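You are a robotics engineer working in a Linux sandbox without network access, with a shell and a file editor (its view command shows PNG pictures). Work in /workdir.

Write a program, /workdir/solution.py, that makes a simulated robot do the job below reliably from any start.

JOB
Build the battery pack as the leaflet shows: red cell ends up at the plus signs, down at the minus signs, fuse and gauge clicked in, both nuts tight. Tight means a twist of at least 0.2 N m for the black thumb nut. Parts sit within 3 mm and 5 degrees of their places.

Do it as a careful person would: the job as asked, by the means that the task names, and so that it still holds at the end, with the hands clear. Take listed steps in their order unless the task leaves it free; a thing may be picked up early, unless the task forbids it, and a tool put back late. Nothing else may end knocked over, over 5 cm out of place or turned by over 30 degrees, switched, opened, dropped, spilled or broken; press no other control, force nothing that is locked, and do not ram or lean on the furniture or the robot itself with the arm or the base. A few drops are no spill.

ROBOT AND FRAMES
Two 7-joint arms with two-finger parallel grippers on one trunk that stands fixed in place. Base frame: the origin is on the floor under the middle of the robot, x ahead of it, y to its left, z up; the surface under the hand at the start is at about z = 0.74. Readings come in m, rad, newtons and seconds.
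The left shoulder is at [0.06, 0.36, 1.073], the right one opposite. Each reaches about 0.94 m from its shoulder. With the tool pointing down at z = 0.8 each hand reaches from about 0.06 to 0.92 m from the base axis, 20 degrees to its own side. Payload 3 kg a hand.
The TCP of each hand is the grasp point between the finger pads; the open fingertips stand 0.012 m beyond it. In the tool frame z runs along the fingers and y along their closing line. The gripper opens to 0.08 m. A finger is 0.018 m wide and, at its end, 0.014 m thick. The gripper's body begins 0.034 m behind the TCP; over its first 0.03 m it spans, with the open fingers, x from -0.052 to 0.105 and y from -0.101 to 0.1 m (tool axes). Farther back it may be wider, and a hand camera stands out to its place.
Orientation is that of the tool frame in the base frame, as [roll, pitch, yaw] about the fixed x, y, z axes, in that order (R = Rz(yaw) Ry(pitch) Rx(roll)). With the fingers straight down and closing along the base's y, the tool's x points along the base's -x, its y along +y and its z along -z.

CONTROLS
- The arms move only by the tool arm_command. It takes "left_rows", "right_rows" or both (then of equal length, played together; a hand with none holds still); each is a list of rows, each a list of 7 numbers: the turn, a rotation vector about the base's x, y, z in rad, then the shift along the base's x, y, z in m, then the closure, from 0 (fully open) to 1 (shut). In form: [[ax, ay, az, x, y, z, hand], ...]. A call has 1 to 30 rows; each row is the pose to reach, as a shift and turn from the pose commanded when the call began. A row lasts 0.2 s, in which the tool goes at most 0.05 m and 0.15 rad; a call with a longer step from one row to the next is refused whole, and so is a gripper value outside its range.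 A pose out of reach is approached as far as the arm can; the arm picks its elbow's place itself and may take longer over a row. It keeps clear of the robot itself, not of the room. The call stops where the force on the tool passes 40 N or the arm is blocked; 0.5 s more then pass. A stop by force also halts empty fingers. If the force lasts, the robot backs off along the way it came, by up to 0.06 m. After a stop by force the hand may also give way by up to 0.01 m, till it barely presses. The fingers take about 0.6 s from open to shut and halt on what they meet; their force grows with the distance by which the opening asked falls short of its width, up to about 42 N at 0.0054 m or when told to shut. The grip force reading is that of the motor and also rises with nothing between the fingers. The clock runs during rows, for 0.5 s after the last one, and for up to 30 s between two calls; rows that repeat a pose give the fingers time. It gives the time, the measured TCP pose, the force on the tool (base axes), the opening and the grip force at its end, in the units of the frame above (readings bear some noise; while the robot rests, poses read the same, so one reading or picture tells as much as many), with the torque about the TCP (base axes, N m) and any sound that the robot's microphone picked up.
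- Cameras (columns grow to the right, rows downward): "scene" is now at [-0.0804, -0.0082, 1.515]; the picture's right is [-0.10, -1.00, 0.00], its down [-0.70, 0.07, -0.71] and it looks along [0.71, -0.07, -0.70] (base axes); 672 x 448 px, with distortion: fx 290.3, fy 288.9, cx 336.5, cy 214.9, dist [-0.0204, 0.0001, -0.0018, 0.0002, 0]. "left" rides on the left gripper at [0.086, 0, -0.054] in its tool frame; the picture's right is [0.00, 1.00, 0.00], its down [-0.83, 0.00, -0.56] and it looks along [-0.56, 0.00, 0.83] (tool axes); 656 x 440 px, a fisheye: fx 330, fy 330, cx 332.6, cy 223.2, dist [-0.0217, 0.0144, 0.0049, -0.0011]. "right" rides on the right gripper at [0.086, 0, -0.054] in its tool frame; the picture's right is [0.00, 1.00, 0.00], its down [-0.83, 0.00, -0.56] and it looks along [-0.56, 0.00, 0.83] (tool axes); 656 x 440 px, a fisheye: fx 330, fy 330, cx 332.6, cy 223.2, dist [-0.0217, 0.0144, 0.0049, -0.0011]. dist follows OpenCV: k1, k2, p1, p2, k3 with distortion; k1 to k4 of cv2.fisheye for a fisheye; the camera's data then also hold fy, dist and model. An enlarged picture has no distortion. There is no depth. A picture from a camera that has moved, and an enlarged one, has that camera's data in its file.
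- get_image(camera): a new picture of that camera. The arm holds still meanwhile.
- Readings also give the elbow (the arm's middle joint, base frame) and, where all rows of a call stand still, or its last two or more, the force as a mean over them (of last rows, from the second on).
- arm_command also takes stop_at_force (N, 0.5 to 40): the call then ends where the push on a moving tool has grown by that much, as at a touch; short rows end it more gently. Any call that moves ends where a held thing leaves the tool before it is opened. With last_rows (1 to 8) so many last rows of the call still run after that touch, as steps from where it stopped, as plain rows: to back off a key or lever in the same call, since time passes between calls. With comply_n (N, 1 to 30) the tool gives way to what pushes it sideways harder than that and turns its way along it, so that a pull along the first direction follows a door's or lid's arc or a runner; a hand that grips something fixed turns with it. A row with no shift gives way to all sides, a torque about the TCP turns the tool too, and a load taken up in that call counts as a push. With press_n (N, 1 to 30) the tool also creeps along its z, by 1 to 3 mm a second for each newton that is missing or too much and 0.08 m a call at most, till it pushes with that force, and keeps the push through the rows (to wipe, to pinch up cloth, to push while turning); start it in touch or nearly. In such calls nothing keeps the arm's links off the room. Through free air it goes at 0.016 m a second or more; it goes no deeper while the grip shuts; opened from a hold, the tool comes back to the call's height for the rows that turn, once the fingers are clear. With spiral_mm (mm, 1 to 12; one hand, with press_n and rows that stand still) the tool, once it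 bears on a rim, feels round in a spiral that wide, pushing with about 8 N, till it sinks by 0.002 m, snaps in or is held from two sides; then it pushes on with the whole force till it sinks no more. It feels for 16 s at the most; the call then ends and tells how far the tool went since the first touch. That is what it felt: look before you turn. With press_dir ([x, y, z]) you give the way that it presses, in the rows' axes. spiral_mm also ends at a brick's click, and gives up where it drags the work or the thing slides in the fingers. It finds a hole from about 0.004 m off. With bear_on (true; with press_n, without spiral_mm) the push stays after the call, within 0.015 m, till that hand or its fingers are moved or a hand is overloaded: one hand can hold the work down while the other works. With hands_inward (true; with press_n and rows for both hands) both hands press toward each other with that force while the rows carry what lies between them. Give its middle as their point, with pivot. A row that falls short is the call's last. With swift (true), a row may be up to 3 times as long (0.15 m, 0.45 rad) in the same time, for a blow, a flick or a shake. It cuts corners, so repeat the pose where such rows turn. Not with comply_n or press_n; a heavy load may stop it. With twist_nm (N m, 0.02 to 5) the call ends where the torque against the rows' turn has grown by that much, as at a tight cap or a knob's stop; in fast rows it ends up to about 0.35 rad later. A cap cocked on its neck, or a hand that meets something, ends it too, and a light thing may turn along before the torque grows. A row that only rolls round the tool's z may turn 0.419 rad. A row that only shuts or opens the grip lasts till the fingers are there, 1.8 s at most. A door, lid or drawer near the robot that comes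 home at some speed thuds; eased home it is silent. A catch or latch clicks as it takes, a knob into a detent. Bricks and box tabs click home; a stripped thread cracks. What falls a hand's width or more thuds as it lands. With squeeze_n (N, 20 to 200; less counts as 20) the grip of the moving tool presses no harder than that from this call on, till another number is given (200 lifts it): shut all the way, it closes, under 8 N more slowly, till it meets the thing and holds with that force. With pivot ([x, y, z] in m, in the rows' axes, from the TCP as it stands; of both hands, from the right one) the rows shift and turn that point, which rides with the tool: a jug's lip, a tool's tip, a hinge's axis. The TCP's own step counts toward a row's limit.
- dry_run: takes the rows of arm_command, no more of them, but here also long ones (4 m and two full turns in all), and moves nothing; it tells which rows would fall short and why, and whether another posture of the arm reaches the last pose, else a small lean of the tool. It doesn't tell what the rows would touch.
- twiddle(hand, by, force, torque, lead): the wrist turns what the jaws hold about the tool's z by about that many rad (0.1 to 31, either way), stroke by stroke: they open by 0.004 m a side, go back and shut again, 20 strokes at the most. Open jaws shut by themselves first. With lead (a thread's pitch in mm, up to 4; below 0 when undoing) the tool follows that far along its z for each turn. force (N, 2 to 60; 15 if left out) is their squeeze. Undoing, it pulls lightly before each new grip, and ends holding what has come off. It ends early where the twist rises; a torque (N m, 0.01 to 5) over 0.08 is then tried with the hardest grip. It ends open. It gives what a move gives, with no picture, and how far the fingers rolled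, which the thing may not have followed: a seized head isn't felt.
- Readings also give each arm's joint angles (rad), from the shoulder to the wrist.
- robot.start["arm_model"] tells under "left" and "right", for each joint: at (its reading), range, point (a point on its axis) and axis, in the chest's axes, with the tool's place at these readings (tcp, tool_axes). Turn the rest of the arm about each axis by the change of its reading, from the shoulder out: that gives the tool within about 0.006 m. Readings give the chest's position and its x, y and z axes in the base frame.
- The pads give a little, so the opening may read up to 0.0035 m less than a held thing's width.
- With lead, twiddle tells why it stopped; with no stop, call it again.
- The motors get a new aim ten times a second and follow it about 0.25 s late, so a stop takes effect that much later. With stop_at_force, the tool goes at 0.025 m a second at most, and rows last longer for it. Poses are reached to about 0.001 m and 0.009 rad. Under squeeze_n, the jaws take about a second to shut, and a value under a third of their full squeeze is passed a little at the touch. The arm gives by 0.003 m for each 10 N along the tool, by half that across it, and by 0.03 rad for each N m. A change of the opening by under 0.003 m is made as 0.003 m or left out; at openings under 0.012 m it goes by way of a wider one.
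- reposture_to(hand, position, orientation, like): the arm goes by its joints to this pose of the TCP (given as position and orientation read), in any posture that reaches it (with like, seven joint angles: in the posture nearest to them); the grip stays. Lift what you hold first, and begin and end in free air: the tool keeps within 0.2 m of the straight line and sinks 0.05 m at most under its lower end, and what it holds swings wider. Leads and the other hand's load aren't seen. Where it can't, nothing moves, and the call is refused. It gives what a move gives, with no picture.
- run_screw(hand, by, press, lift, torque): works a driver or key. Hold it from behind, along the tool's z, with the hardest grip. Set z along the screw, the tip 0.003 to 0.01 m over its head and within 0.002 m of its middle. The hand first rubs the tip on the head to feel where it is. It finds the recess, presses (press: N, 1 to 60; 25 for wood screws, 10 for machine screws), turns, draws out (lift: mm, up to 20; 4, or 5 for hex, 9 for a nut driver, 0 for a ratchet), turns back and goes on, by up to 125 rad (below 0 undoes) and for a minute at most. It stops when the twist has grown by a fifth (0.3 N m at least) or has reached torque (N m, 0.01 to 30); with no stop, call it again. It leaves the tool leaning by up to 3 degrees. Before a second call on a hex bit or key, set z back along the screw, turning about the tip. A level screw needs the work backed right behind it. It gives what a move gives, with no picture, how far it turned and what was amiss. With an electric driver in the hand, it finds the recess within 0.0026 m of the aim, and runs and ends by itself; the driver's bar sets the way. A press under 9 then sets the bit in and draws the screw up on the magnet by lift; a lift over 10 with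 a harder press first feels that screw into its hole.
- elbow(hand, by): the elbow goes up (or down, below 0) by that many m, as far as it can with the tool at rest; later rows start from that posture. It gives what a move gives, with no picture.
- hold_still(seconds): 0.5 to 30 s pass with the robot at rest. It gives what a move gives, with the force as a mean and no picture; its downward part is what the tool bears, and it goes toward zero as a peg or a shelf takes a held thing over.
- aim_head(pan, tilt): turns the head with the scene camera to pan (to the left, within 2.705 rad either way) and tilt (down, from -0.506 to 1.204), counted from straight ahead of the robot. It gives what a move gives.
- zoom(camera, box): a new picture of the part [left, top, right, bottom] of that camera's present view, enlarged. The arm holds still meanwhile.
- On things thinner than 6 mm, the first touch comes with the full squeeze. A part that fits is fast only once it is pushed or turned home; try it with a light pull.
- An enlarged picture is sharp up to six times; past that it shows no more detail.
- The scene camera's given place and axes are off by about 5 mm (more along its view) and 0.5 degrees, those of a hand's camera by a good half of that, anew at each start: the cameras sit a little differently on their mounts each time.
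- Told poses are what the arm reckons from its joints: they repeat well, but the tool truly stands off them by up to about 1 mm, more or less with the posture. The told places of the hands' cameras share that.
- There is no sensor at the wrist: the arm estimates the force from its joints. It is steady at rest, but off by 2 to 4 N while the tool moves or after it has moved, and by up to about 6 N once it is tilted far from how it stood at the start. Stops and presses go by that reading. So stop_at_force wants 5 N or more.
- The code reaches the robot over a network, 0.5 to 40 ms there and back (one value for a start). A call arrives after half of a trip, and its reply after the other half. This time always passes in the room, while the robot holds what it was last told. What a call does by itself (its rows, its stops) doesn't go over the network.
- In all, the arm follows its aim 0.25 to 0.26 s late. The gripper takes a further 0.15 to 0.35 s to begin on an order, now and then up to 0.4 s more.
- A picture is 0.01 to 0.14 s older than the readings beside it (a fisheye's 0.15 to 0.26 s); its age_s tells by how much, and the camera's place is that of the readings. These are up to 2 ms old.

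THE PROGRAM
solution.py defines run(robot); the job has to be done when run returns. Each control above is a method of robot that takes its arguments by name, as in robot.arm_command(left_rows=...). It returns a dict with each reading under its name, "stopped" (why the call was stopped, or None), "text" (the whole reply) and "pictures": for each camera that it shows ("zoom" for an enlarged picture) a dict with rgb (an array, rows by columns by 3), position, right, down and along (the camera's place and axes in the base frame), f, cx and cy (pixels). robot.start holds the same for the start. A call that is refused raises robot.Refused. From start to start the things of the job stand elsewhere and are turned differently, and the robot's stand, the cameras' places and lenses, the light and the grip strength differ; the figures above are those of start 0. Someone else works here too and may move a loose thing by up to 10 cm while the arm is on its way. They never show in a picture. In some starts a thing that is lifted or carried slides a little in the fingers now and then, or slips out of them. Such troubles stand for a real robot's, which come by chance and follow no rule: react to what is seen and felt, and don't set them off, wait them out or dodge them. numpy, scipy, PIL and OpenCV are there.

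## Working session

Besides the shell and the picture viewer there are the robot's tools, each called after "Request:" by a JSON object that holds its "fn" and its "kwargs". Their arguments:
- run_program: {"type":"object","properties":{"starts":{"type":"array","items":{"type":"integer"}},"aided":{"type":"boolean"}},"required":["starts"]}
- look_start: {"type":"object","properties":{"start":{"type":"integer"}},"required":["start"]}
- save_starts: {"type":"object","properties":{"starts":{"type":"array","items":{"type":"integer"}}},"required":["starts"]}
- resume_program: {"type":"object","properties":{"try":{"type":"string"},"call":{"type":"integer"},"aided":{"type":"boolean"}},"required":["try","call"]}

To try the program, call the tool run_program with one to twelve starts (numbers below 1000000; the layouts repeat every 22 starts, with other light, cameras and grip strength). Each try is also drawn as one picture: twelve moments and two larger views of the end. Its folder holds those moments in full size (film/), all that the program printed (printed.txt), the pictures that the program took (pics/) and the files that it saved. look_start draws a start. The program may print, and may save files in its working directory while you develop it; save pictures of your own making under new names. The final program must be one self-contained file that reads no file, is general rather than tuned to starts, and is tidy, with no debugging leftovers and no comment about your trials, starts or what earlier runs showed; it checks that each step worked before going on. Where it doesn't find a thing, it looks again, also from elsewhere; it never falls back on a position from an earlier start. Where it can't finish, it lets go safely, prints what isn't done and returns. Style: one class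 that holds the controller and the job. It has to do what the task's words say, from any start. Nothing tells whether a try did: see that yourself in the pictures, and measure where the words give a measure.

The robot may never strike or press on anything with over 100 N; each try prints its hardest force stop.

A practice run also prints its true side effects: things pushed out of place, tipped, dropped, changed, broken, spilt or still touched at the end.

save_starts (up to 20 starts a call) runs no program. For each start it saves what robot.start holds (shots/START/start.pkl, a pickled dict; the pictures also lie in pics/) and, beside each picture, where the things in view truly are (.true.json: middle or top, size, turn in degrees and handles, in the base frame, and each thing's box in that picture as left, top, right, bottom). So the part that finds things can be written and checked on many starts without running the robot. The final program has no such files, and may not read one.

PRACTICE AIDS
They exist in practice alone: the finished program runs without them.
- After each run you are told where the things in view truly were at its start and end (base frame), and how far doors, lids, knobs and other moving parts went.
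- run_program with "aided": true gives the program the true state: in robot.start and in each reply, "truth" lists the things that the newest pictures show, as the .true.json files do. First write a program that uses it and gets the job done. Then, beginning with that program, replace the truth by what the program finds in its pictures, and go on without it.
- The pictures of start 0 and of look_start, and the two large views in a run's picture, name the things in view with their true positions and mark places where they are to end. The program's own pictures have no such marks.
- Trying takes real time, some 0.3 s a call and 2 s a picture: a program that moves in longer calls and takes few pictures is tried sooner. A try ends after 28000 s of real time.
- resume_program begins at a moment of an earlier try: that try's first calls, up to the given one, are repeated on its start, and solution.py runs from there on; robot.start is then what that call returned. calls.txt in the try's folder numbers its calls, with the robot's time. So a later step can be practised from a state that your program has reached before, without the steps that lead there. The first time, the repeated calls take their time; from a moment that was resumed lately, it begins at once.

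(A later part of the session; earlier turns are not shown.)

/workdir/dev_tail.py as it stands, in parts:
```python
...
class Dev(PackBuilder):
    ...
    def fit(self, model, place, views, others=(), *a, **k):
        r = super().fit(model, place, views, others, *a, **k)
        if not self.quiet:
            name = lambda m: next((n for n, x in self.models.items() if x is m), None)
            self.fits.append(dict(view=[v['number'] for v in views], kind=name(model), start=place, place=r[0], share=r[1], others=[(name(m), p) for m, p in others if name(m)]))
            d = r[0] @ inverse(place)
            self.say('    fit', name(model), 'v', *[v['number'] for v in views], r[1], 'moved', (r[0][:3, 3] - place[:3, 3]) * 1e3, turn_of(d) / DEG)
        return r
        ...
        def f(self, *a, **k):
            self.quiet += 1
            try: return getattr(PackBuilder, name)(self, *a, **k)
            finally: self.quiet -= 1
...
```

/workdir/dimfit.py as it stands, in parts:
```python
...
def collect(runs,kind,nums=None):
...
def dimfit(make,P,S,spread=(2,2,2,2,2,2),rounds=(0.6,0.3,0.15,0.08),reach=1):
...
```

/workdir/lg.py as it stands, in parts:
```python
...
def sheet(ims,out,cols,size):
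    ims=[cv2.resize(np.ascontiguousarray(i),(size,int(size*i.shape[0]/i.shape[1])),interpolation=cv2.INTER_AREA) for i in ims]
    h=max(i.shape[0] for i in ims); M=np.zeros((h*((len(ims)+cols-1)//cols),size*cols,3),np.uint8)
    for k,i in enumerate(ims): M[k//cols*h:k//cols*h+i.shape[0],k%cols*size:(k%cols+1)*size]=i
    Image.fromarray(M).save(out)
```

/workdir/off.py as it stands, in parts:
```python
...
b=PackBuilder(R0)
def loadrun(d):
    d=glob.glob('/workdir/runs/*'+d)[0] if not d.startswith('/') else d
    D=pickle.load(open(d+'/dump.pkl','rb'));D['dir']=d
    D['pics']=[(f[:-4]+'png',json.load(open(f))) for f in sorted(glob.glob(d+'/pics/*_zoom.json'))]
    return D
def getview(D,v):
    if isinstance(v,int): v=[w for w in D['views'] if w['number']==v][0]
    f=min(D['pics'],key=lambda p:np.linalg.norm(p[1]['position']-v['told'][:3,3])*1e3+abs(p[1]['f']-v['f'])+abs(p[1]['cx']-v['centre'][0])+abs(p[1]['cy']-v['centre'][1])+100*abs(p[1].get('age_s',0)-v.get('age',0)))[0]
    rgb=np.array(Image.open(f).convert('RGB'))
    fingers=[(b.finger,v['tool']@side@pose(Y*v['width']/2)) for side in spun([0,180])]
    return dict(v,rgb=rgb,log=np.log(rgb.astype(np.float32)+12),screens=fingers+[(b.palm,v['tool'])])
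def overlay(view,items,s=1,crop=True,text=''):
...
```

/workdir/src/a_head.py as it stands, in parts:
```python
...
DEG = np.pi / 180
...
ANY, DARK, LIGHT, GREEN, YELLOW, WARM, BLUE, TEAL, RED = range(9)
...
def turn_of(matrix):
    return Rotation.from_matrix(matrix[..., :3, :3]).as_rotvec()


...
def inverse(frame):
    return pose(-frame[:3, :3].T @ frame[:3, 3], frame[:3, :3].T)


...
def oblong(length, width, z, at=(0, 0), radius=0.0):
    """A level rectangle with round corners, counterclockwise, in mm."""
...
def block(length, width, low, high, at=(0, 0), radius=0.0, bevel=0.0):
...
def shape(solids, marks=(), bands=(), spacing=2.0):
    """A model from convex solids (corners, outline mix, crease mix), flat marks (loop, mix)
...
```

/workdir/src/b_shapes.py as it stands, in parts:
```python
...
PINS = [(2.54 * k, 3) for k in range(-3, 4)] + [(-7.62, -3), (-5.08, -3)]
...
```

```bash
cd /workdir && cat src/g_handle.py src/h_plug.py src/i_job.py
```

```text
    # ------------------------------------------------------------ taking and placing

    def lower(self, hand, goal, step=2.5 * MM, force=7):
        """Moves gently to a pose unless something is touched; returns how far above it the tool is then."""
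        self.glide(hand, goal, step, stop_at_force=force)
        return self.tool(hand)[2, 3] - goal[2, 3]

    def press(self, hand, force, rows=3, **options):
        self.play(hand, [self.aim[hand]] * rows, press_n=force, press_dir=[0, 0, -1], **options)
        self.aim[hand] = shifted(self.aim[hand], -0.3 * MM * force * Z)

    def rise(self, hand, height):
        self.glide(hand, shifted(self.aim[hand], height * Z), 0.015, rest=2)
        self.settle(hand)

    def apart(self, kind, one, other):
        """How far two places of a part are from each other, in m and degrees, its symmetry aside."""
        turned = one @ self.kinds[kind]["spins"]
        angle = np.linalg.norm(turn_of(turned[:, :3, :3] @ other[:3, :3].T), axis=1).min()
        if kind == "cell":
            angle = np.arccos(np.clip(one[:3, 2] @ other[:3, 2], -1, 1))
        return np.linalg.norm(self.middle(kind, one) - self.middle(kind, other)), angle / DEG

    def forget(self, part):
        """Strikes out a part that is not where it was thought to be, and looks for it."""
        self.parts = [other for other in self.parts if other is not part]
        self.seek(self.middle(part["kind"], part["place"]) * [1, 1, 0] + MAT_TOP * Z)

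    def take(self, hop):
        """Looks at the part from just above and grips it; returns whether it is in the hand."""
        part, hand = hop["part"], hop["hand"]
        kind, opening = part["kind"], hop["width"] + PLAY
        grip = inverse(part["place"]) @ hop["take"]
        height = max(0.035, 0.014 - self.gap(self.relief()[5], hop["take"], self.finger_points(opening)))
        self.travel(hand, shifted(hop["take"], height * Z), opening)
        view = self.snap(hand, self.middle(kind, part["place"]), self.kinds[kind]["radius"] + 0.012)
        place, match = self.examine(kind, part["place"], [view], part, coloured=False)
        if match < 0.4:
            self.forget(part)
            return False
        moved, turned = self.apart(kind, place, part["place"])
        part["place"] = place
        if moved > 5 * MM or turned > 6:
            return False
        tool = place @ grip
        self.glide(hand, shifted(tool, height * Z))
        feel = 1.5 * MM * (kind == "fuse")
        self.lower(hand, shifted(tool, 4 * MM * Z), 4 * MM)
        short = self.lower(hand, shifted(tool, -feel * Z), MM, 5)
        if short < 3.5 * MM + feel:
            if feel:
                self.glide(hand, shifted(self.tool(hand), 0.7 * MM * Z))
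            offset = inverse(tool) @ self.tool(hand)
            self.set_jaws(hand, 0)
            if hop["width"] * (0.4 if hop["rough"] else 1) - 4.5 * MM < self.opening(hand) < hop["width"] + 2 * MM:
                self.held[hand] = (part, grip @ pose(offset[:3, 3] * [1, 0, 1], turn(turn_of(offset) * Y)))
                return True
            self.set_jaws(hand, opening)
        part["failed"].append(hop["take"])
        self.rise(hand, height)
        return False

    def check_grip(self, hand, view, rough=False):
        """Measures how the part sits between the fingers; returns whether it is there."""
        part, grip = self.held[hand]
        model, tool = self.models[part["kind"]], view["tool"]
        others = self.around(tool[:3, 3], part)
        spread = (4, 2, 4, 10, 10, 15) if rough else (3, 1, 3, 1, 5, 1)
        best = (None, 0.0)
        for slide, pitch in product((0, 5, 10), (0, 12, -12, 25, -25)):
            if best[1] < 0.55:
                guess = nudged(tool @ inverse(grip), spreads((0, 0, slide, 0, pitch, 0)), tool)
                best = max(best, self.fit(model, guess, [view], others, spread, 3, tool), key=lambda found: found[1])
        if best[1] > 0.35:
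            self.held[hand] = (part, inverse(best[0]) @ tool)
        return best[1] > 0.35

    def hover(self, hand, place, aside=0.0):
        """Takes the held part to just above all that stands round a place, and returns a picture of both."""
        part, grip = self.held[hand]
        facts, relief = self.kinds[part["kind"]], self.relief([part])
        height = max(0.0, -self.gap(relief[14], place, facts["skin"])) + 0.009
        over = shifted(place, height * Z - aside * self.holder[:3, 1])
        self.travel(hand, over @ grip)
        if self.opening(hand) < 2 * MM:
            return None, height
        middle = (self.middle(part["kind"], over) + place[:3, 3]) / 2
        return self.snap(hand, middle, facts["radius"] + 0.02 + height / 3), height

    def drift(self, hand, view, support, near):
        """The small motion that takes a support (model, place) to where the picture shows it."""
        part, grip = self.held[hand]
        others = [item for item in self.around(near, part) if item[0] is not support[0]]
        others.append((self.models[part["kind"]], view["tool"] @ inverse(grip)))
        place, share = self.fit(*support, [view], others, (1.5, 1.5, 1, 0.2, 0.2, 0.4), 3, pose(near))
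        return place @ inverse(support[1]) if share > 0.35 else pose()

    def touch(self, point, hands):
        """Sets the shut fingertips on a point from above; returns the hand and how far above the point they are."""
        yaw, pitch = (grid.ravel() for grid in np.meshgrid(np.arange(-180, 180, 15) * DEG, np.arange(-32, 33, 4) * DEG))
        tools = pose(axes=turn(np.outer(yaw, Z)) @ turn(np.outer(pitch, Y)) @ DOWN)
        tips = carry(tools, np.array([[-6.5, 0, 12], [6.5, 0, 12]]) * MM)
        tools = shifted(tools, point - np.where((abs(pitch) < 0.05)[:, None], tips.mean(1), tips[
            np.arange(len(tips)), tips[..., 2].argmin(1)]))
        cost = self.crowding(self.relief(), shifted(tools, 3 * MM * Z), np.zeros(len(tools))) + (pitch / 0.3) ** 2
        costs = np.array([cost + self.strain(hand, tools) for hand in hands])
        side, best = np.unravel_index(costs.argmin(), costs.shape)
        if not np.isfinite(costs.min()):
            raise RuntimeError("no finger reaches there")
        self.travel(hands[side], shifted(tools[best], 0.02 * Z), 0.0)
        return hands[side], self.lower(hands[side], shifted(tools[best], -8 * MM * Z), 1.5 * MM, 5) - 8 * MM

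    def let_go(self, hand, width):
        part, grip = self.held[hand]
        part["place"], self.held[hand] = self.tool(hand) @ inverse(grip), None
        self.set_jaws(hand, width + PLAY)

    def lose(self, hand):
        part = self.held[hand][0]
        self.let_go(hand, 0.04)
        self.forget(part)

    def put(self, hop, place, support):
        """Lowers the held part to a place on or in its support; returns whether it got there."""
        hand, kind = hop["hand"], hop["part"]["kind"]
        big, fine = self.kinds[kind]["radius"] > 0.05, kind in ("fuse", "gauge")
        for _ in range(4):
            view, height = self.hover(hand, place, 0.055 * (big and hop["purpose"] == "goal"))
            if view is None or not self.check_grip(hand, view, hop["rough"]):
                self.lose(hand)
                return False
            true = self.drift(hand, view, support, place[:3, 3]) @ place if support else place
            if hop["rough"]:
                true = shifted(view["tool"] @ inverse(self.held[hand][1]), -height * Z)
            tool = true @ self.held[hand][1]
            self.glide(hand, shifted(tool, height * Z), 0.02, rest=1)
            self.settle(hand)
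            if hop["purpose"] == "stage":
                self.lower(hand, shifted(tool, -4 * MM * Z), 1.5 * MM, 5)
                return True
            for _ in range(3):
                if self.lower(hand, tool, 1.2 * MM if fine else 2.5 * MM) < 2 * MM:
                    return True
                before = self.tool(hand)
                self.press(hand, 8, spiral_mm=3)
                if self.tool(hand)[2, 3] < tool[2, 3] + 2 * MM:
                    return True
                if before[2, 3] - self.tool(hand)[2, 3] < 3 * MM:
                    break
                tool[:2, 3] = self.tool(hand)[:2, 3]
        return False

    # ------------------------------------------------------------ plugging in

    def distance(self, hand, tools):
        """How near a hand comes to the other one at each of these poses."""
        other = self.OTHER[hand]
        points = np.vstack([self.finger_points(0.08), self.finger_points(0.0), self.palm_skin])[::3]
        tree = cKDTree(carry(self.tool(other), points))
        return tree.query(carry(tools, points), distance_upper_bound=0.2)[0].min(1)

    def insight(self, model, place, view, others):
        """How firmly a view fixes a model's shifts (by mm) and turns (by degrees), as an information matrix."""
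        line = self.outline(model, place, view, others)
        slopes = np.stack([((self.pixels(view, carry(nudged(place, change), line["point"])) - line["pixel"])
                            * line["normal"]).sum(1) for change in np.diag(spreads(np.ones(6)))], 1)
        return slopes.T @ (slopes * line["weight"][:, None])

    def watch(self, hand, view, seat):
        """Brings the free hand to where its camera adds most to the view of the hand that holds a plug."""
        other, (part, grip) = self.OTHER[hand], self.held[hand]
        model, place, relief = self.models[part["kind"]], view["tool"] @ inverse(grip), self.relief([part])
        board = (self.models["board"], self.spot(0, 0, SEATS["board"]))
        known = self.insight(model, place, view, [board]) + np.diag([1, 1, 1, 0.1, 0.1, 0.1])
        tips = np.array([[1, 0, 0, 0, -0.12, 0], [0, 1, 0, 0.12, 0, 0], [0, 0, 0, 0, 0, 0.12]])
        options = []
        for distance in (0.2, 0.27, 0.35):
            tools, costs = self.viewpoints(other, seat[:3, 3], distance, relief)
            tools, costs = tools[np.isfinite(costs)], costs[np.isfinite(costs)]
            for tool, cost, gap in zip(tools, costs, self.distance(other, tools)):
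                if gap > 0.05:
                    eye = dict(view, pose=self.eye(other, tool), f=2000, centre=np.array([328, -0]))
                    eye["centre"] = 328 - self.pixels(eye, seat[:3, 3]) + eye["centre"]
                    doubt = np.linalg.inv(known + self.insight(model, place, eye, [board]))
                    slots = self.outline(self.models[part["kind"] + " socket"], seat, eye, [board, (model, place)])
                    options.append((0.15 * cost + 0.5 * np.log(np.trace(tips @ doubt @ tips.T)) - slots["seen"], tool))
        for _, tool in sorted(options, key=lambda option: option[0])[:20]:
            poses = self.route(other, tool, relief, 0.08)
            if poses and self.distance(other, np.array(poses)).min() > 0.04:
                self.closure[other] = 0.0
                self.play(other, poses + [tool] * 2)
                return True
        return False

    def line_up(self, hand, board, seat, hands):
        """Measures the held plug against the board with these hands' cameras; returns whether both were seen."""
        part, grip = self.held[hand]
        model, tool, about = self.models[part["kind"]], self.tool(hand), pose(seat[:3, 3])
        views = [self.snap(eye, seat[:3, 3] + 6 * MM * Z, 0.028) for eye in hands]
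        plug = tool @ inverse(grip)

        def scene(values):
            sights = []
            for view in views:
                error = nudged(pose(), values[12:] * (view["hand"] != hand), about)
                below = (self.models["board"], error @ nudged(board["place"], values[:6], about))
                above = (model, error @ nudged(plug, values[6:12]))
                fingers = [(screen, error @ where) for screen, where in views[0]["screens"]]
                sights += [(*below, view, [above, self.scenery[0]] + fingers), (*above, view, [below] + fingers)]
            return sights

        spread = spreads((1, 1, 1, 0.5, 0.5, 0.5, 1, 1, 1, 3, 3, 3, 1.5, 1.5, 1.5, 0.2, 0.2, 0.2))
        values, share = self.adjust(scene, spread, np.array([3, 2, 1.4, 1, 0.6, 0.4, 0.4]) * MM)
        self.lined = scene(values), values, share
        if share > 0.4:
            self.held[hand] = (part, inverse(nudged(plug, values[6:12])) @ tool)
            board["place"] = nudged(board["place"], values[:6], about)
        return share > 0.4

    def feed(self, hand, home, start, limit):
        """Steps the tool straight down toward home until the plug snaps in or the push reaches limit.

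        The board rocks if the push strays toward its front, so the arm's sideways give is made good at each step."""
        give = 0.15 * MM * (Z + home[:3, 2] * home[2, 2]) * [1, 1, 0]
        unloaded, trim = self.force(hand)[2], (self.aim[hand] - home)[:3, 3] * [1, 1, 0]
        for height in np.arange(start, -0.4 * MM * limit, -0.8 * MM):
            load, off = self.force(hand)[2] - unloaded, (self.tool(hand) - home)[:3, 3]
            if load > limit:
                break
            trim += 0.5 * (0.4 * MM * self.holder[:3, 1] * (off[2] < 6 * MM) - off) * [1, 1, 0]
            stop = self.play(hand, [shifted(home, trim + height * Z - give * max(0, load - 2))] * 2)
            self.fed(hand, home, height, load)
            if stop or self.now.get("heard"):
                break
        return "snap" in str(self.now.get("heard"))

    def plug(self, hop, place):
        """Starts the held plug in its socket and pushes it on; returns whether it snapped, None if it isn't in."""
        hand, board = hop["hand"], next(part for part in self.parts if part["kind"] == "board")
        socket = inverse(self.spot(0, 0, SEATS["board"])) @ place
        view, _ = self.hover(hand, place)
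        if view is None or not self.check_grip(hand, view):
            self.lose(hand)
            return None
        hands = [hand] + [self.OTHER[hand]] * self.watch(hand, view, place)
        for _ in range(5):
            for _ in range(2):
                self.line_up(hand, board, board["place"] @ socket, hands)
                home = board["place"] @ socket @ self.held[hand][1]
                self.glide(hand, shifted(home, 10 * MM * Z), 5 * MM, rest=2)
                self.settle(hand)
            if self.feed(hand, home, 9.2 * MM, 26):
                return True
            if self.tool(hand)[2, 3] < home[2, 3] + 4 * MM:
                return False
            self.glide(hand, shifted(home, 10 * MM * Z), 2 * MM, rest=2)
        return None

    # ------------------------------------------------------------ the job

    def steps(self):
        """The leaflet's steps as (name, kind, seats)."""
        centre = [(0, 0)]
        steps = [("cells with the red end up", "cell", PLUS_SLOTS, pose()),
                 ("cells with the red end down", "cell", MINUS_SLOTS, FLIPPED),
                 ("frame", "frame", centre, pose()), ("link plates", "link", PEGS, pose()),
                 ("board", "board", centre, pose()), ("fuse", "fuse", [FUSE_SOCKET], pose()),
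                 ("gauge", "gauge", [GAUGE_SOCKET], pose()), ("hood", "hood", centre, pose()),
                 ("thumb nuts", "nut", POSTS, pose())]
        return [(name, kind, [self.spot(*at, SEATS[kind]) @ stand for at in places]) for name, kind, places, stand in steps]

    def loose(self, kind, seat):
        return [part for part in self.parts if part["kind"] == kind and not part["built"]
                and (kind != "cell" or part["place"][2, 2] * seat[2, 2] > -0.5)]

    def vacant(self, kind, seats):
        return [seat for seat in seats if not any(
            part["built"] and part["kind"] == kind and np.linalg.norm(part["place"][:2, 3] - seat[:2, 3]) < 0.008
            for part in self.parts)]

    def next_hop(self, kind, seats):
        """The best hop that brings a loose part of this kind nearer to one of the seats."""
        lifts = np.array(self.kinds[kind].get("lifts", [0])) * MM
        goals = np.array([shifted(seat, lift * Z) for seat in seats for lift in lifts])
        hops = [self.plan(part, goals, np.tile(lifts - lifts[0], len(seats)) / 0.01) for part in self.loose(kind, seats[0])]
        return min(filter(None, hops), key=lambda hop: hop["cost"], default=None)

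    def support(self, hop, place):
        """The (model, place) of what a part is put into."""
        if hop["purpose"] == "nest":
            return min(self.scenery[2:], key=lambda foam: np.linalg.norm(foam[1][:3, 3] - place[:3, 3]))
        if hop["purpose"] == "stage":
            return None
        under = dict(link="frame", fuse="board", gauge="board").get(hop["part"]["kind"])
        return (self.models[under], self.spot(0, 0, SEATS[under])) if under else self.scenery[0]

    def perform(self, hop, seats=()):
        """Carries out a hop and looks at how the part has come to lie."""
        part, hand = hop["part"], hop["hand"]
        kind = part["kind"]
        place = hop["put"] @ inverse(hop["take"]) @ part["place"]
        if not self.take(hop) or not self.put(hop, place, self.support(hop, place)):
            if self.held[hand]:
                raise RuntimeError(f"the {kind} does not go in")
            return
        seat = min(seats, key=lambda seat: np.linalg.norm(seat[:3, 3] - place[:3, 3])) if hop["purpose"] == "goal" else None
        self.finish(hop, seat)

    def finish(self, hop, seat):
        part, hand = hop["part"], hop["hand"]
        kind = part["kind"]
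        self.let_go(hand, hop["width"])
        self.rise(hand, 0.045)
        if seat is not None:
            part["place"][2, 3] = seat[2, 3]
        view = self.snap(hand, self.middle(kind, part["place"]), self.kinds[kind]["radius"] + 0.012)
        place, match = self.fit(self.models[kind], part["place"], [view], self.around(part["place"][:3, 3], part),
                                (2, 2, 4, 3, 3, 0.01 if kind == "cell" else 3))
        if seat is not None:
            part["built"] = True
        if match > 0.35:
            part["place"] = place

    def build(self, steps):
        for name, kind, seats in steps:
            for _ in range(6 * len(seats)):
                if self.vacant(kind, seats):
                    hop = self.next_hop(kind, self.vacant(kind, seats))
                    if hop is None:
                        raise RuntimeError(f"no way to fit the {name}")
                    self.perform(hop, seats)
```

```bash
cd /workdir && cat dev_tail.py t2.py t9.py ed.py lo.sh vf.py vp.py build.py q1.py off.py
```

```text
import pickle, os, time, sys, traceback
np.set_printoptions(precision=1, suppress=True, linewidth=170)
def lean_of(t): return int(round(np.linalg.norm(swing_and_yaw(t)[0]) / DEG))
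class Dev(PackBuilder):
    count = 0
    KEEP = ('holder', 'skew', 'mount', 'parts', 'held', 'aim', 'closure', 'arrivals', 'leaflet', 'mat_colour', 'count', 'lens')
    def __init__(self, robot, state=None):
        self.out = open('log.txt', 'w'); self.fits = []; self.views = []; self.t0 = time.time(); self.quiet = 0
        if state:
            S = pickle.load(open(state, 'rb')); start = robot.start
            robot.start = dict(start, pictures=S['lens'])
        super().__init__(robot)
        if state:
            self.__dict__.update(S); self.lay_out()
    def save(self, why=''):
        pickle.dump({k: getattr(self, k) for k in self.KEEP}, open(f'state{self.count}.pkl', 'wb')); self.say('STATE', self.count, why)
    def say(self, *a, loud=False):
        t = ' '.join(f'{x:.2f}' if isinstance(x, (float, np.floating)) else str(x) for x in a)
        self.out.write(f"[{self.count} {self.now['time']:.0f}s] {t}\n"); self.out.flush()
        if loud: print(t)
    def loc(self, p):
        q = inverse(self.holder) @ p
        return f"{q[:3, 3] * 1e3} tilt {np.degrees(np.arccos(min(1, abs(q[2, 2])))):.1f} yaw {np.degrees(np.arctan2(q[1, 0], q[0, 0])):.1f}"
    def call(self, control, **arguments):
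        reply = super().call(control, **arguments)
        self.count += 1
        extra = {k: v for k, v in reply.items() if k not in ('text', 'pictures', 'truth', 'time', 'stopped') and not k.startswith(('left', 'right', 'chest', 'head')) and v}
        extra.pop('stop', 0); extra = {k: v for k, v in extra.items() if not k.startswith(('stop', 'the left tool', 'the right tool'))}
        if reply.get('stopped') and 'stop_at_force' not in arguments or extra: self.say('  reply:', str(reply.get('stopped')).split('): ')[-1].split(';')[0][:120], str(extra)[:300])
        self.last = reply
        return reply
    def view_of(self, hand, picture):
        v = super().view_of(hand, picture); v['number'] = self.count + 0; v['age'] = picture.get('age_s', 0); v['width'] = self.opening(hand)
        self.views.append({k: x for k, x in v.items() if k not in ('log', 'screens')})
        return v
    def fit(self, model, place, views, others=(), *a, **k):
        r = super().fit(model, place, views, others, *a, **k)
        if not self.quiet:
            name = lambda m: next((n for n, x in self.models.items() if x is m), None)
            self.fits.append(dict(view=[v['number'] for v in views], kind=name(model), start=place, place=r[0], share=r[1], others=[(name(m), p) for m, p in others if name(m)]))
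            d = r[0] @ inverse(place)
            self.say('    fit', name(model), 'v', *[v['number'] for v in views], r[1], 'moved', (r[0][:3, 3] - place[:3, 3]) * 1e3, turn_of(d) / DEG)
        return r
    def hush(name):
        def f(self, *a, **k):
            self.quiet += 1
            try: return getattr(PackBuilder, name)(self, *a, **k)
            finally: self.quiet -= 1
        return f
    scan, calibrate, find_leaflet, find_holder = map(hush, ('scan', 'calibrate', 'find_leaflet', 'find_holder'))
    def study(self, kind, place, *a):
        r = super().study(kind, place, *a); self.say('  study', kind, self.loc(r[0]), r[1]); return r
    def forget(self, part):
        self.say('FORGET', part['kind'], self.loc(part['place']), loud=True); super().forget(part)
        self.say('  now', self.parts[-1]['kind'], self.loc(self.parts[-1]['place']), 'missing', self.missing(), loud=True)
    def lower(self, hand, goal, *a, **k):
        r = super().lower(hand, goal, *a, **k)
        self.say('  lower', 'STOP' if self.last['stopped'] else '', 'short', r * 1e3, 'xy', (self.tool(hand) - goal)[:2, 3] * 1e3, 'F', np.array(self.now[hand + '_ft_force'])); return r
    def press(self, hand, force, *a, **k):
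        t = self.tool(hand); r = super().press(hand, force, *a, **k)
        self.say('  press', force, k, 'moved', (self.tool(hand) - t)[:3, 3] * 1e3, 'F', np.array(self.now[hand + '_ft_force'])); return r
    def set_jaws(self, hand, o):
        super().set_jaws(hand, o); self.say('  jaws', o * 1e3, '->', self.opening(hand) * 1e3)
    def perform(self, hop, *a):
        self.save()
        self.say('HOP', hop['part']['kind'], hop['hand'], hop['purpose'], 'rough' * int(hop['rough']), 'cost', hop['cost'], 'lean', lean_of(hop['take']), lean_of(hop['put']), 'from', self.loc(hop['part']['place']), 'real', int(time.time() - self.t0))
        r = super().perform(hop, *a)
        self.say('  ended', self.loc(hop['part']['place']), 'built' * hop['part']['built']); return r
    def line_up(self, hand, board, seat, hands):
        k = inverse(board['place']) @ seat
        r = super().line_up(hand, board, seat, hands); sights, values, share = self.lined
        name = lambda m: next((n for n, x in self.models.items() if x is m), None)
        for m, p, v, o in sights:
            self.fits.append(dict(view=[v['number']], kind=name(m), start=p, place=p, share=share, others=[(name(m), p) for m, p in o if name(m)]))
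        q = inverse(board['place'] @ k) @ self.tool(hand) @ inverse(self.held[hand][1]) @ pose(-6.9 * MM * Z)
        self.say('  line_up', share, 'tip', q[:3, 3] * 1e3, turn_of(q) / DEG, 'values', values / spreads(np.ones(18))); return r
    def fed(self, hand, home, height, load):
        H = self.holder[:3, :3].T
        self.say('    fed', height * 1e3, H @ (self.tool(hand) - home)[:3, 3] * 1e3, 'F', H @ self.force(hand))
    def dump(self):
        keep = {k: v for k, v in self.__dict__.items() if k in ('holder', 'skew', 'mount', 'parts', 'views', 'fits', 'held')}
        pickle.dump(keep, open('dump.pkl', 'wb'))
def run(robot):
    b=Dev(robot)
    try:
        b.survey(); b.say('holder',b.holder[:3,3]*1e3,'missing',b.missing())
        b.build(b.steps()[:5])
    except Exception: traceback.print_exc()
    b.save('end'); b.dump(); b.say('real',time.time()-b.t0,loud=True)
def run(robot):
    b=Dev(robot,'/workdir/runs/009_start8/state210.pkl')
    try:
        name,kind,seats=b.steps()[6]
        for _ in range(6):
            hop=b.next_hop(kind,seats);hand=hop['hand'];part=hop['part']
            if hop['purpose']!='goal': b.perform(hop,seats);continue
            b.save('goal');b.say(hop['purpose'],hand,lean_of(hop['take']),lean_of(hop['put']))
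            place=hop["put"] @ inverse(hop["take"]) @ part["place"];place[2,3]=seats[0][2,3]
            if not b.take(hop): continue
            b.save('taken')
            b.say('plug',b.plug(hop,place))
            b.snap('left',place[:3,3],0.028);b.snap('right',place[:3,3],0.028)
            break
        b.save('in')
    except Exception: traceback.print_exc()
    b.dump()
def sub(f,a,b,n=1):
    f=f if '/' in f or '.' in f else __import__('glob').glob(f'/workdir/src/{f}_*.py')[0]
    s=open(f).read(); assert a in s,(f,a); open(f,'w').write(s.replace(a,b,n))
def cut(f,a,z,b):
    """replace from a up to (not including) z"""
    f=f if '/' in f or '.' in f else __import__('glob').glob(f'/workdir/src/{f}_*.py')[0]
    s=open(f).read(); i=s.index(a); j=s.index(z,i+1) if z else len(s); open(f,'w').write(s[:i]+b+s[j:])
#!/bin/bash
# lo.sh RUN from to : compact log
awk -v a=${2:-0} -v z=${3:-99999} '{n=substr($1,2)+0; if(n>=a && n<=z) print}' runs/*$1/log.txt | grep -v -e STATE -e 'joints allow' | sed 's/  */ /g; s/ [0-9]*s\]/]/' | cut -c1-${W:-170}
# vf.py RUN view[,view..] [cols size] : overlays of the fits made on those views
exec(open('off.py').read())
D=loadrun(sys.argv[1]);ims=[]
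for n in map(int,sys.argv[2].split(',')):
    v=getview(D,n);best={}
    for f in D['fits']:
        if n in f['view'] and f['kind'] and (f['kind'] not in best or f['share']>best[f['kind']]['share']): best[f['kind']]=f
    items=[(k,f['place'],[(b.models[m],p) for m,p in f['others']]) for k,f in best.items()]
    ims.append(overlay(v,items,2,crop=len(sys.argv)>5,text=f"{n} "+' '.join(f"{k} {f['share']:.2f}" for k,f in best.items())))
sheet(ims,'v/a.png',int(sys.argv[3]) if len(sys.argv)>3 else 3,int(sys.argv[4]) if len(sys.argv)>4 else 600)
# vp.py RUN n,n,.. cols size : raw pictures by view number (or 'lastK')
exec(open('off.py').read())
D=loadrun(sys.argv[1]);a=sys.argv[2]
N=[v['number'] for v in D['views']][-int(a[4:]):] if a.startswith('last') else list(map(int,a.split(',')))
ims=[]
for n in N:
    im=(255*(getview(D,n)['rgb']/255.)**.7).astype(np.uint8);cv2.putText(im,str(n),(5,40),0,1.3,(255,255,0),2);ims.append(im)
sheet(ims,'v/a.png',int(sys.argv[3]),int(sys.argv[4]))
import sys,glob
s=''.join(open(f).read() for f in sorted(glob.glob('/workdir/src/[a-y]_*.py')))
if len(sys.argv)>1: s+=open('/workdir/dev_tail.py').read()+open('/workdir/'+sys.argv[1]).read()+''.join('\n'+a for a in sys.argv[2:])+'\n'
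else: s+=open('/workdir/src/z_run.py').read()
open('/workdir/solution.py','w').write(s)
__name__='x';exec(open('o7.py').read())
def world(s):
    setup(s);W=pickle.load(open(f'v/world{s}.pkl','rb'));b.leaflet=(b.models['leaflet'],W['leaflet']);b.lay_out()
    b.parts=[p for p in W['parts'] if p['kind']!='gauge']
    for t in truth(s):
        k,p=truepose(t)
        if k=='gauge' or (k=='cell' and all(np.linalg.norm(q['place'][:3,3]-p[:3,3])>.01 for q in b.parts)): b.parts.append(dict(kind=k,place=p,built=False))
    if 'gauge' in b.missing(): b.parts+=[p for p in W['parts'] if p['kind']=='gauge']
    for p in b.parts: p['failed']=[]
def lean(t): return int(round(np.linalg.norm(swing_and_yaw(t)[0])/DEG))
for s in map(int,sys.argv[1:]):
    world(s);t=time.time();out=[]
    for name,kind,seats in b.steps():
        n=0
        while seats and n<12:
            n+=1;h=b.next_hop(kind,seats)
            if h is None: out.append(f'{kind}:NONE');h=dict(part=b.loose(kind,seats[0])[0],purpose='goal',put=seats[0])
            else:
                out.append(f"{kind[:2]}{h['hand'][0].upper()}{lean(h['take'])}/{lean(h['put'])}{'~'*int(h['rough'])}{'' if h['purpose']=='goal' else '>'+h['purpose'][0]}({h['cost']:.1f})")
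                g=inverse(h['part']['place'])@h['take'];h['part']['place']=h['put']@inverse(g)
            if h['purpose']=='goal':
                i=np.argmin([np.linalg.norm(x[:3,3]-h['part']['place'][:3,3]) for x in seats]);h['part'].update(place=seats.pop(i),built=True)
    print(s,round(time.time()-t),'s',' '.join(out[8:]),flush=True)
import pickle,json,glob,time,sys
from PIL import Image
from lg import sheet
exec(''.join(open(f).read() for f in sorted(glob.glob('/workdir/src/[a-y]_*.py'))))
np.set_printoptions(precision=2,suppress=True,linewidth=170)
class R0: start=pickle.load(open('/workdir/shots/0/start.pkl','rb'))
b=PackBuilder(R0)
def loadrun(d):
    d=glob.glob('/workdir/runs/*'+d)[0] if not d.startswith('/') else d
    D=pickle.load(open(d+'/dump.pkl','rb'));D['dir']=d
    D['pics']=[(f[:-4]+'png',json.load(open(f))) for f in sorted(glob.glob(d+'/pics/*_zoom.json'))]
    return D
def getview(D,v):
    if isinstance(v,int): v=[w for w in D['views'] if w['number']==v][0]
    f=min(D['pics'],key=lambda p:np.linalg.norm(p[1]['position']-v['told'][:3,3])*1e3+abs(p[1]['f']-v['f'])+abs(p[1]['cx']-v['centre'][0])+abs(p[1]['cy']-v['centre'][1])+100*abs(p[1].get('age_s',0)-v.get('age',0)))[0]
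    rgb=np.array(Image.open(f).convert('RGB'))
    fingers=[(b.finger,v['tool']@side@pose(Y*v['width']/2)) for side in spun([0,180])]
    return dict(v,rgb=rgb,log=np.log(rgb.astype(np.float32)+12),screens=fingers+[(b.palm,v['tool'])])
def overlay(view,items,s=1,crop=True,text=''):
    im=cv2.resize((255*(view['rgb']/255.)**.75).astype(np.uint8),None,fx=s,fy=s,interpolation=cv2.INTER_CUBIC);U=[]
    for m,p,*o in items:
        l=b.outline(b.models[m] if isinstance(m,str) else m,p,view,*o)
        if len(l['point'])==0: continue
        b.seek_edges(view,l,2.5);U.append(l['pixel'])
        for u,f in zip(l['pixel'],l['found']):
            cv2.circle(im,tuple(np.round(((u+.5)*s-.5)*16).astype(int)),14,(0,255,0) if abs(f).min()<1.2 else (255,0,255),-1,cv2.LINE_AA,4)
    if crop and U:
        U=np.vstack(U)*s;c=(U.min(0)+U.max(0))/2;h=(U.max(0)-U.min(0)).max()/2+25
        im=cv2.getRectSubPix(im,(int(2*h),int(2*h)),tuple(map(float,c)))
    if text: cv2.putText(im,text,(4,int(im.shape[0]*.06)),0,im.shape[0]/600,(255,255,0),1+im.shape[0]//500)
    return im
def show(p): return f"{p[:3,3]*1e3} {turn_of(p)/DEG}"

def recal(D):
    """redo the calibration offline; returns the survey views"""
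    b.holder=D['holder'];b.skew={h:pose() for h in b.SIDES};b.leaflet=(b.models['foam'],pose());out=[]
    for hand in('right','left'):
        it=iter([v for v in D['views'][1:] if v['hand']==hand and 'tag' not in v][:4])
        def lf(*a):
            v=getview(D,next(it));v['pose']=v['told'];return v
        b.look_from=lf;b.calibrate(hand);out.append(f"{hand} {show(b.holder)} skew {show(b.skew[hand])}")
    V=[getview(D,v) for v in D['views'] if 'tag' in v]
    for v in V: v['pose']=v['told']@b.skew[v['hand']]
    return V,out
```

View /workdir/start0/pics/000_scene.png

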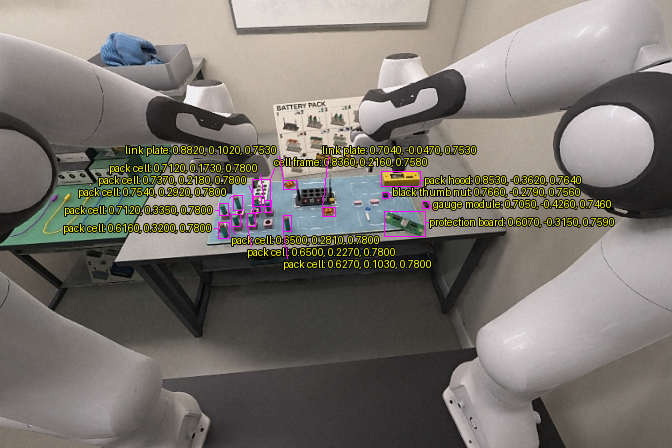

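```bash
cd /workdir && export OMP_NUM_THREADS=1 && cp -r src bak/src_019 && ./lo.sh 019_start8 225 300 | tail -60 && cat dimfit.py p6.py && python vp.py 019_start8 last8 4 400
```

```text
[226] fit gauge v 226 0.57 moved [-0.3 0.7 -0. ] [ 0. -0. 0.1]
[228] lower short 0.52 xy [-0.2 -0.7] F [ 1.9 -1.9 0.5]
[229] lower short 0.22 xy [-0.2 -0.3] F [ 1.3 -2.3 0.5]
[230] jaws 0.00 -> 27.00
[232] fit gauge v 232 0.81 moved [-0.4 -0.5 0. ] [ 2.1 -1.1 -1.2]
[232] fit foam v 232 0.48 moved [0.4 0.1 0.5] [0.1 0. 0.1]
[234] lower short 0.15 xy [ 0.3 -0.1] F [-1.3 -2.1 2.4]
[235] jaws 36.00 -> 36.00
[237] fit gauge v 237 0.77 moved [-0.1 0.1 -1.8] [0.8 0. 1. ]
[237] ended [-334.9 -62.3 20.8] tilt 0.7 yaw 61.2 
[237] goal left 1 0
[239] fit gauge v 239 0.42 moved [1.2 0.4 0. ] [-0. -0. 0.1]
[241] lower short 0.38 xy [ 0.3 -0.8] F [ 0.4 -1.5 0.6]
[242] lower short 0.28 xy [ 0.1 -0.4] F [ 0.1 -0.7 0.4]
[243] jaws 0.00 -> 12.20
[245] fit gauge v 245 0.46 moved [-0.5 0.1 -0.2] [ 5.5 0.5 -0.2]
[245] fit gauge v 245 0.40 moved [-0.4 -3. -2.4] [0.7 0.7 0.5]
[245] fit gauge v 245 0.52 moved [-0.4 3.9 1.5] [11.5 0.8 0.3]
[245] fit gauge v 245 0.52 moved [-0.4 0.6 -0.7] [-1.1 1.6 -0.7]
[245] fit gauge v 245 0.31 moved [-0.2 4.6 2.9] [2.2 0.3 1.3]
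[245] fit gauge v 245 0.18 moved [-0.3 -0.6 0.5] [-2.7 0.3 1. ]
[245] fit gauge v 245 0.34 moved [-0.5 -1.4 0.9] [5.1 0.7 0.5]
[245] fit gauge v 245 0.29 moved [-0.6 2.3 2.9] [8.6 1. 0.1]
[245] fit gauge v 245 0.37 moved [-0.4 -2.8 -1.6] [-1.8 0.5 0.5]
[245] fit gauge v 245 0.23 moved [-0.4 3.8 2.4] [4.9 0.4 0.6]
[245] fit gauge v 245 0.16 moved [-0.2 6.2 4.5] [12.6 0.5 0.2]
[245] fit gauge v 245 0.19 moved [-0.7 -1.3 1.5] [1.4 0.6 0.1]
[245] fit gauge v 245 0.12 moved [-0.5 3.3 1.8] [-0.3 0.5 0.3]
[245] fit gauge v 245 0.24 moved [-0.3 -1.5 0.2] [-0.9 -0.2 0.5]
[245] fit gauge v 245 0.15 moved [-0.1 5.2 3.1] [3.9 0.5 1.5]
[248] line_up 0.67 tip [-8.6 -0.3 28.7] [-0.8 24.8 -1.2] values [-0.9 0.3 -0.2 -0. -0.1 0.1 0.1 -0.1 -0.4 1. -0.2 -0.3 1.8 1. 1.3 0.1 -0.2 -0. ]
[251] line_up 0.61 tip [0.5 0.5 4.1] [ 0.1 -1.2 0.8] values [ 0.2 -0. -0.4 -0.1 0. 0. 0.2 -0.6 0.4 -1.3 0.3 0.6 0.7 -0.1 0.3 0.2 -0.1 0. ]
[253] fed 9.20 [0.3 0.5 9.1] F [ 1. -1.3 2. ]
[254] fed 8.40 [0.1 0. 8.7] F [ 1.4 -1.3 0.7]
[255] fed 7.60 [-0. 0.1 7.7] F [ 1.1 -0.7 1. ]
[256] fed 6.80 [0.4 0.1 6.7] F [ 1.4 -1.1 0.9]
[257] fed 6.00 [0.3 0.1 6.7] F [ 1.3 -1.1 0.4]
[258] fed 5.20 [0.3 0. 5.9] F [ 0.4 -1.3 2.1]
[259] fed 4.40 [ 0.3 -0.3 5.5] F [ 0.1 -2.5 3.4]
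[260] fed 3.60 [ 0.2 -0.9 5.3] F [ 0.3 -2.9 4.6]
[261] fed 2.80 [ 0.1 -0.7 5.3] F [ 1.1 -3.9 5.4]
[262] fed 2.00 [ 0.3 -0.2 5.2] F [ 0.5 -6.1 8.1]
[263] fed 1.20 [ 0.4 -0.4 4.9] F [ 0.3 -5.4 8.9]
[264] fed 0.40 [ 0.4 -0.1 4.8] F [-0.6 -7.4 9.8]
[265] fed -0.40 [ 0.5 -0.1 4.8] F [-1.1 -8.5 11.9]
[266] fed -1.20 [ 0.5 -0.1 4.8] F [-1.6 -9.1 13.6]
[267] fed -2.00 [ 0.4 -0.1 4.8] F [-0.2 -9.4 15.1]
[268] fed -2.80 [ 0.4 -0.1 4.7] F [-0.2 -9.6 14.9]
[269] fed -3.60 [0.5 0.1 4.8] F [ -2. -11.9 17.8]
[270] fed -4.40 [0.5 0.3 4.7] F [ -2.2 -13.2 18.6]
[271] fed -5.20 [0.6 0.3 4.7] F [ -2.7 -14. 20.6]
[272] fed -6.00 [0.6 0.3 4.6] F [ -2.5 -13.9 20.4]
[273] fed -6.80 [0.6 0.2 4.6] F [ -0.3 -11.8 21.7]
[274] fed -7.60 [0.6 0.3 4.6] F [ -1.7 -14.4 24. ]
[275] fed -8.40 [0.6 0.2 4.5] F [ -0.9 -12.9 25.2]
[276] fed -9.20 [0.6 0.2 4.5] F [ -1.1 -13. 25.1]
[277] reply: the force on the tool passed its limit at 42 N (the readings are from after the stop) {}
[277] fed -10.00 [-0.5 1. -1. ] F [-0.8 -2.7 3.7]
[277] plug False
exec(open('off.py').read())
def collect(runs,kind,nums=None):
    S=[]
    for r in runs:
        D=loadrun(r);best={}
        for f in D['fits']:
            if f['kind']==kind and len(f['view'])==1 and (nums is None or f['view'][0] in nums):
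                n=f['view'][0]
                if n not in best or f['share']>best[n]['share']: best[n]=f
        S+=[(getview(D,n),f['place'],[(b.models[m],p) for m,p in f['others']]) for n,f in best.items() if f['share']>.4]
    return S
def dimfit(make,P,S,spread=(2,2,2,2,2,2),rounds=(0.6,0.3,0.15,0.08),reach=1):
    S=[list(s) for s in S]
    def score(P,keep=False):
        m=make(**P);t=[]
        for s in S:
            p,sh=b.fit(m,s[1],[s[0]],s[2],spread,reach if keep else 0.4);t.append(sh)
            if keep: s[1]=p
        return np.mean(t)
    for step in rounds:
        score(P,True);best=score(P)
        for k in P:
            for sg in(1,-1):
                moved=False
                while True:
                    Q=dict(P);Q[k]=round(P[k]+sg*step,2);sc=score(Q)
                    if sc>best+.001: best,P,moved=sc,Q,True
                    else: break
                if moved: break
        print(step,round(best,3),P,flush=True)
    return P
exec(open('dimfit.py').read())
def make(L=28,W=13,H=12.9,lo=0,bv=1,pl=-6.9,lw=3.9,lh=8,lz=13.1,lp=5,py=3,pw=.8):
    return shape([(block(L,W,lo,H,bevel=bv), DARK, None)]
                  + [(block(pw,pw,pl,lo+.3,(x,y/3*py)), WARM, None) for x,y in PINS],
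                  [(oblong(lw,lh,lz,(lp*(k-2),0)), mix) for k, mix in enumerate((RED, WARM, GREEN, GREEN, GREEN))], spacing=1.2)
S=collect(['019_start8'],'gauge',(212,218,223,226,232,237,239))+collect(['010_start8'],'gauge',(251,257,262,265))
D=loadrun('019_start8');f=[f for f in D['fits'] if f['view']==[245] and f['kind']=='gauge'][0]
S+=[(getview(D,245),f['start'],[])]*2+[(getview(D,247),f['start'],[])]
print(len(S),[s[0]['number'] for s in S])
P=dimfit(make,dict(W=13,H=12.9,bv=1,pl=-6.9,lw=3.9,lh=8,lz=13.1,lp=5,py=3,pw=.8),S,(2,2,2,3,3,3),rounds=(.4,.2,.1,.05),reach=2)
m=make(**P);ims=[]
for v,p,o in S[:7]+S[-1:]:
    q,s=b.fit(m,p,[v],o,(2,2,2,3,3,3),2);ims.append(overlay(v,[(m,q,o)],2,text=f'{s:.2f} {turn_of(q@inverse(p))/DEG}'))
sheet(ims,'v/a.png',4,480)
```

View /workdir/v/a.png

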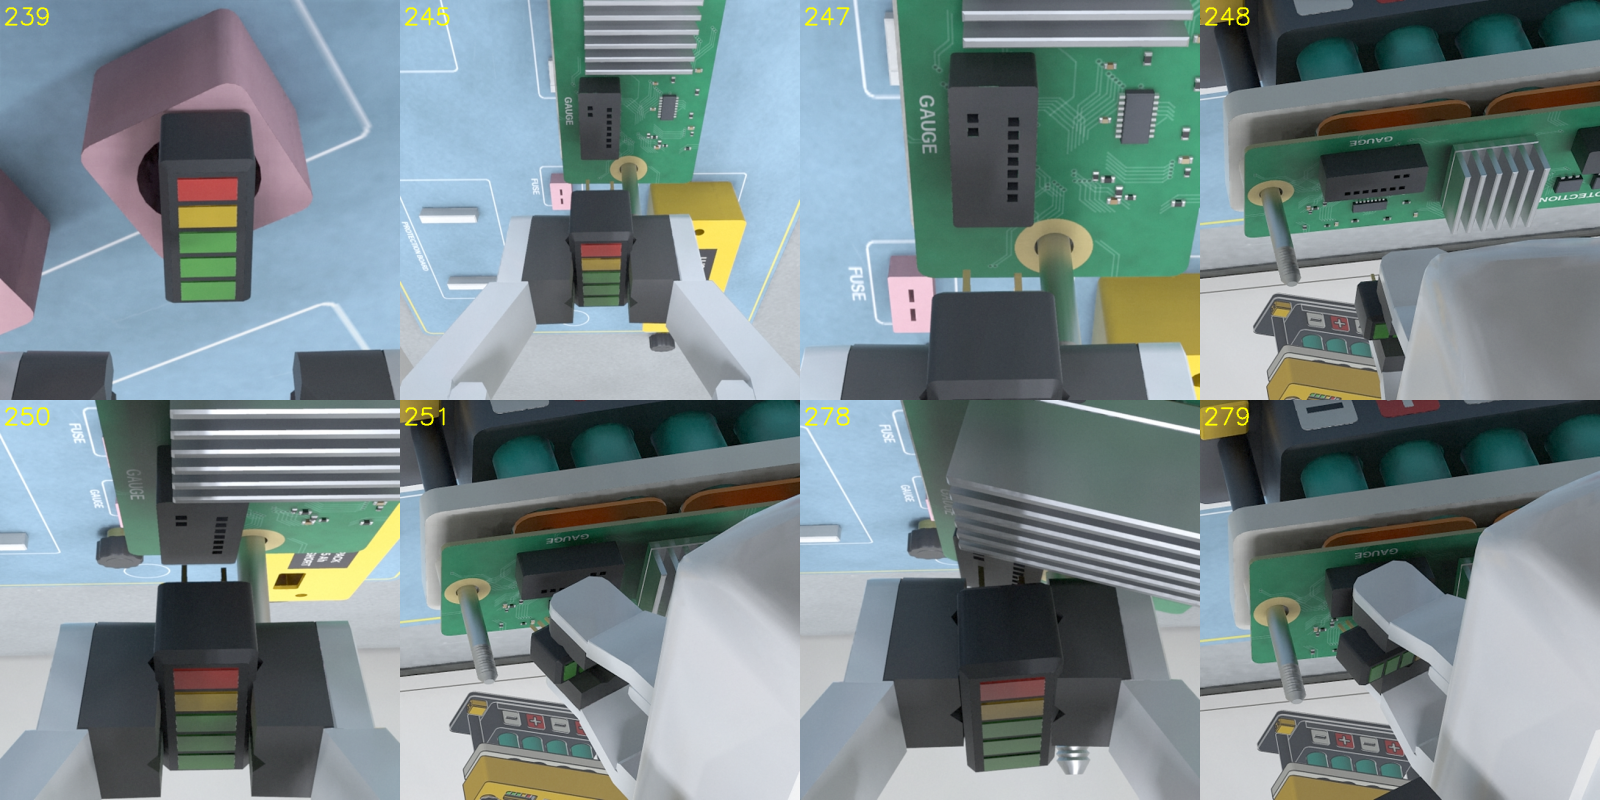

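```bash
cd /workdir && export OMP_NUM_THREADS=1 && cat > p6.py <<'EOF'
exec(open('dimfit.py').read())
def make(L=28,W=13,H=13,c=1.2,cb=1.2,r=1.0,pl=-6.9,lw=3.9,lh=8.2,dz=.2,lp=5,py=3,pw=.8):
    body=np.vstack([oblong(L-2*cb,W-2*cb,0,radius=.3),oblong(L,W,cb,radius=r),oblong(L,W,H-c,radius=r),oblong(L-2*c,W-2*c,H,radius=.3)])
    return shape([(body, DARK, None)]
                  + [(block(pw,pw,pl,.3,(x,y/3*py)), ANY, None) for x,y in PINS],
                  [(oblong(lw,lh,H+abs(dz),(lp*(k-2),0)), mix) for k, mix in enumerate((RED, WARM, GREEN, GREEN, GREEN))], spacing=1.2)
S=collect(['019_start8'],'gauge',(212,218,223,226,232,237,239))+collect(['010_start8'],'gauge',(251,257,262,265))
D=loadrun('019_start8');f=[f for f in D['fits'] if f['view']==[245] and f['kind']=='gauge'][0]
S+=[(getview(D,245),f['start'],[])]*2+[(getview(D,247),f['start'],[])]
print(len(S),[s[0]['number'] for s in S])
P=dimfit(make,dict(W=13,H=13,c=1.2,cb=1.2,r=1.0,pl=-6.9,lw=3.9,lh=8.2,dz=.2,py=3),S,(2,2,2,3,3,3),rounds=(.4,.2,.1),reach=2)
m=make(**P);ims=[]
for v,p,o in S[:7]+S[-2:-1]:
    q,s=b.fit(m,p,[v],o,(2,2,2,3,3,3),2);ims.append(overlay(v,[(m,q,o)],2,text=f'{s:.2f} {turn_of(q@inverse(p))/DEG}'))
sheet(ims,'v/a.png',4,480)
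EOF
time python p6.py
```

```text
14 [212, 218, 223, 226, 232, 237, 239, 251, 257, 262, 265, 245, 245, 247]
0.4 0.757 {'W': 13, 'H': 13, 'c': 1.2, 'cb': 1.2, 'r': 1.0, 'pl': -6.9, 'lw': 3.9, 'lh': 8.2, 'dz': 0.2, 'py': 3}
0.2 0.77 {'W': 12.8, 'H': 13, 'c': 1.2, 'cb': 1.0, 'r': 1.0, 'pl': -6.9, 'lw': 3.9, 'lh': 8.2, 'dz': 0.2, 'py': 3}
0.1 0.787 {'W': 12.7, 'H': 12.9, 'c': 1.2, 'cb': 0.9, 'r': 0.9, 'pl': -6.9, 'lw': 3.9, 'lh': 8.3, 'dz': 0.2, 'py': 3}
real	0m17.060s
user	0m16.576s
sys	0m0.258s
```

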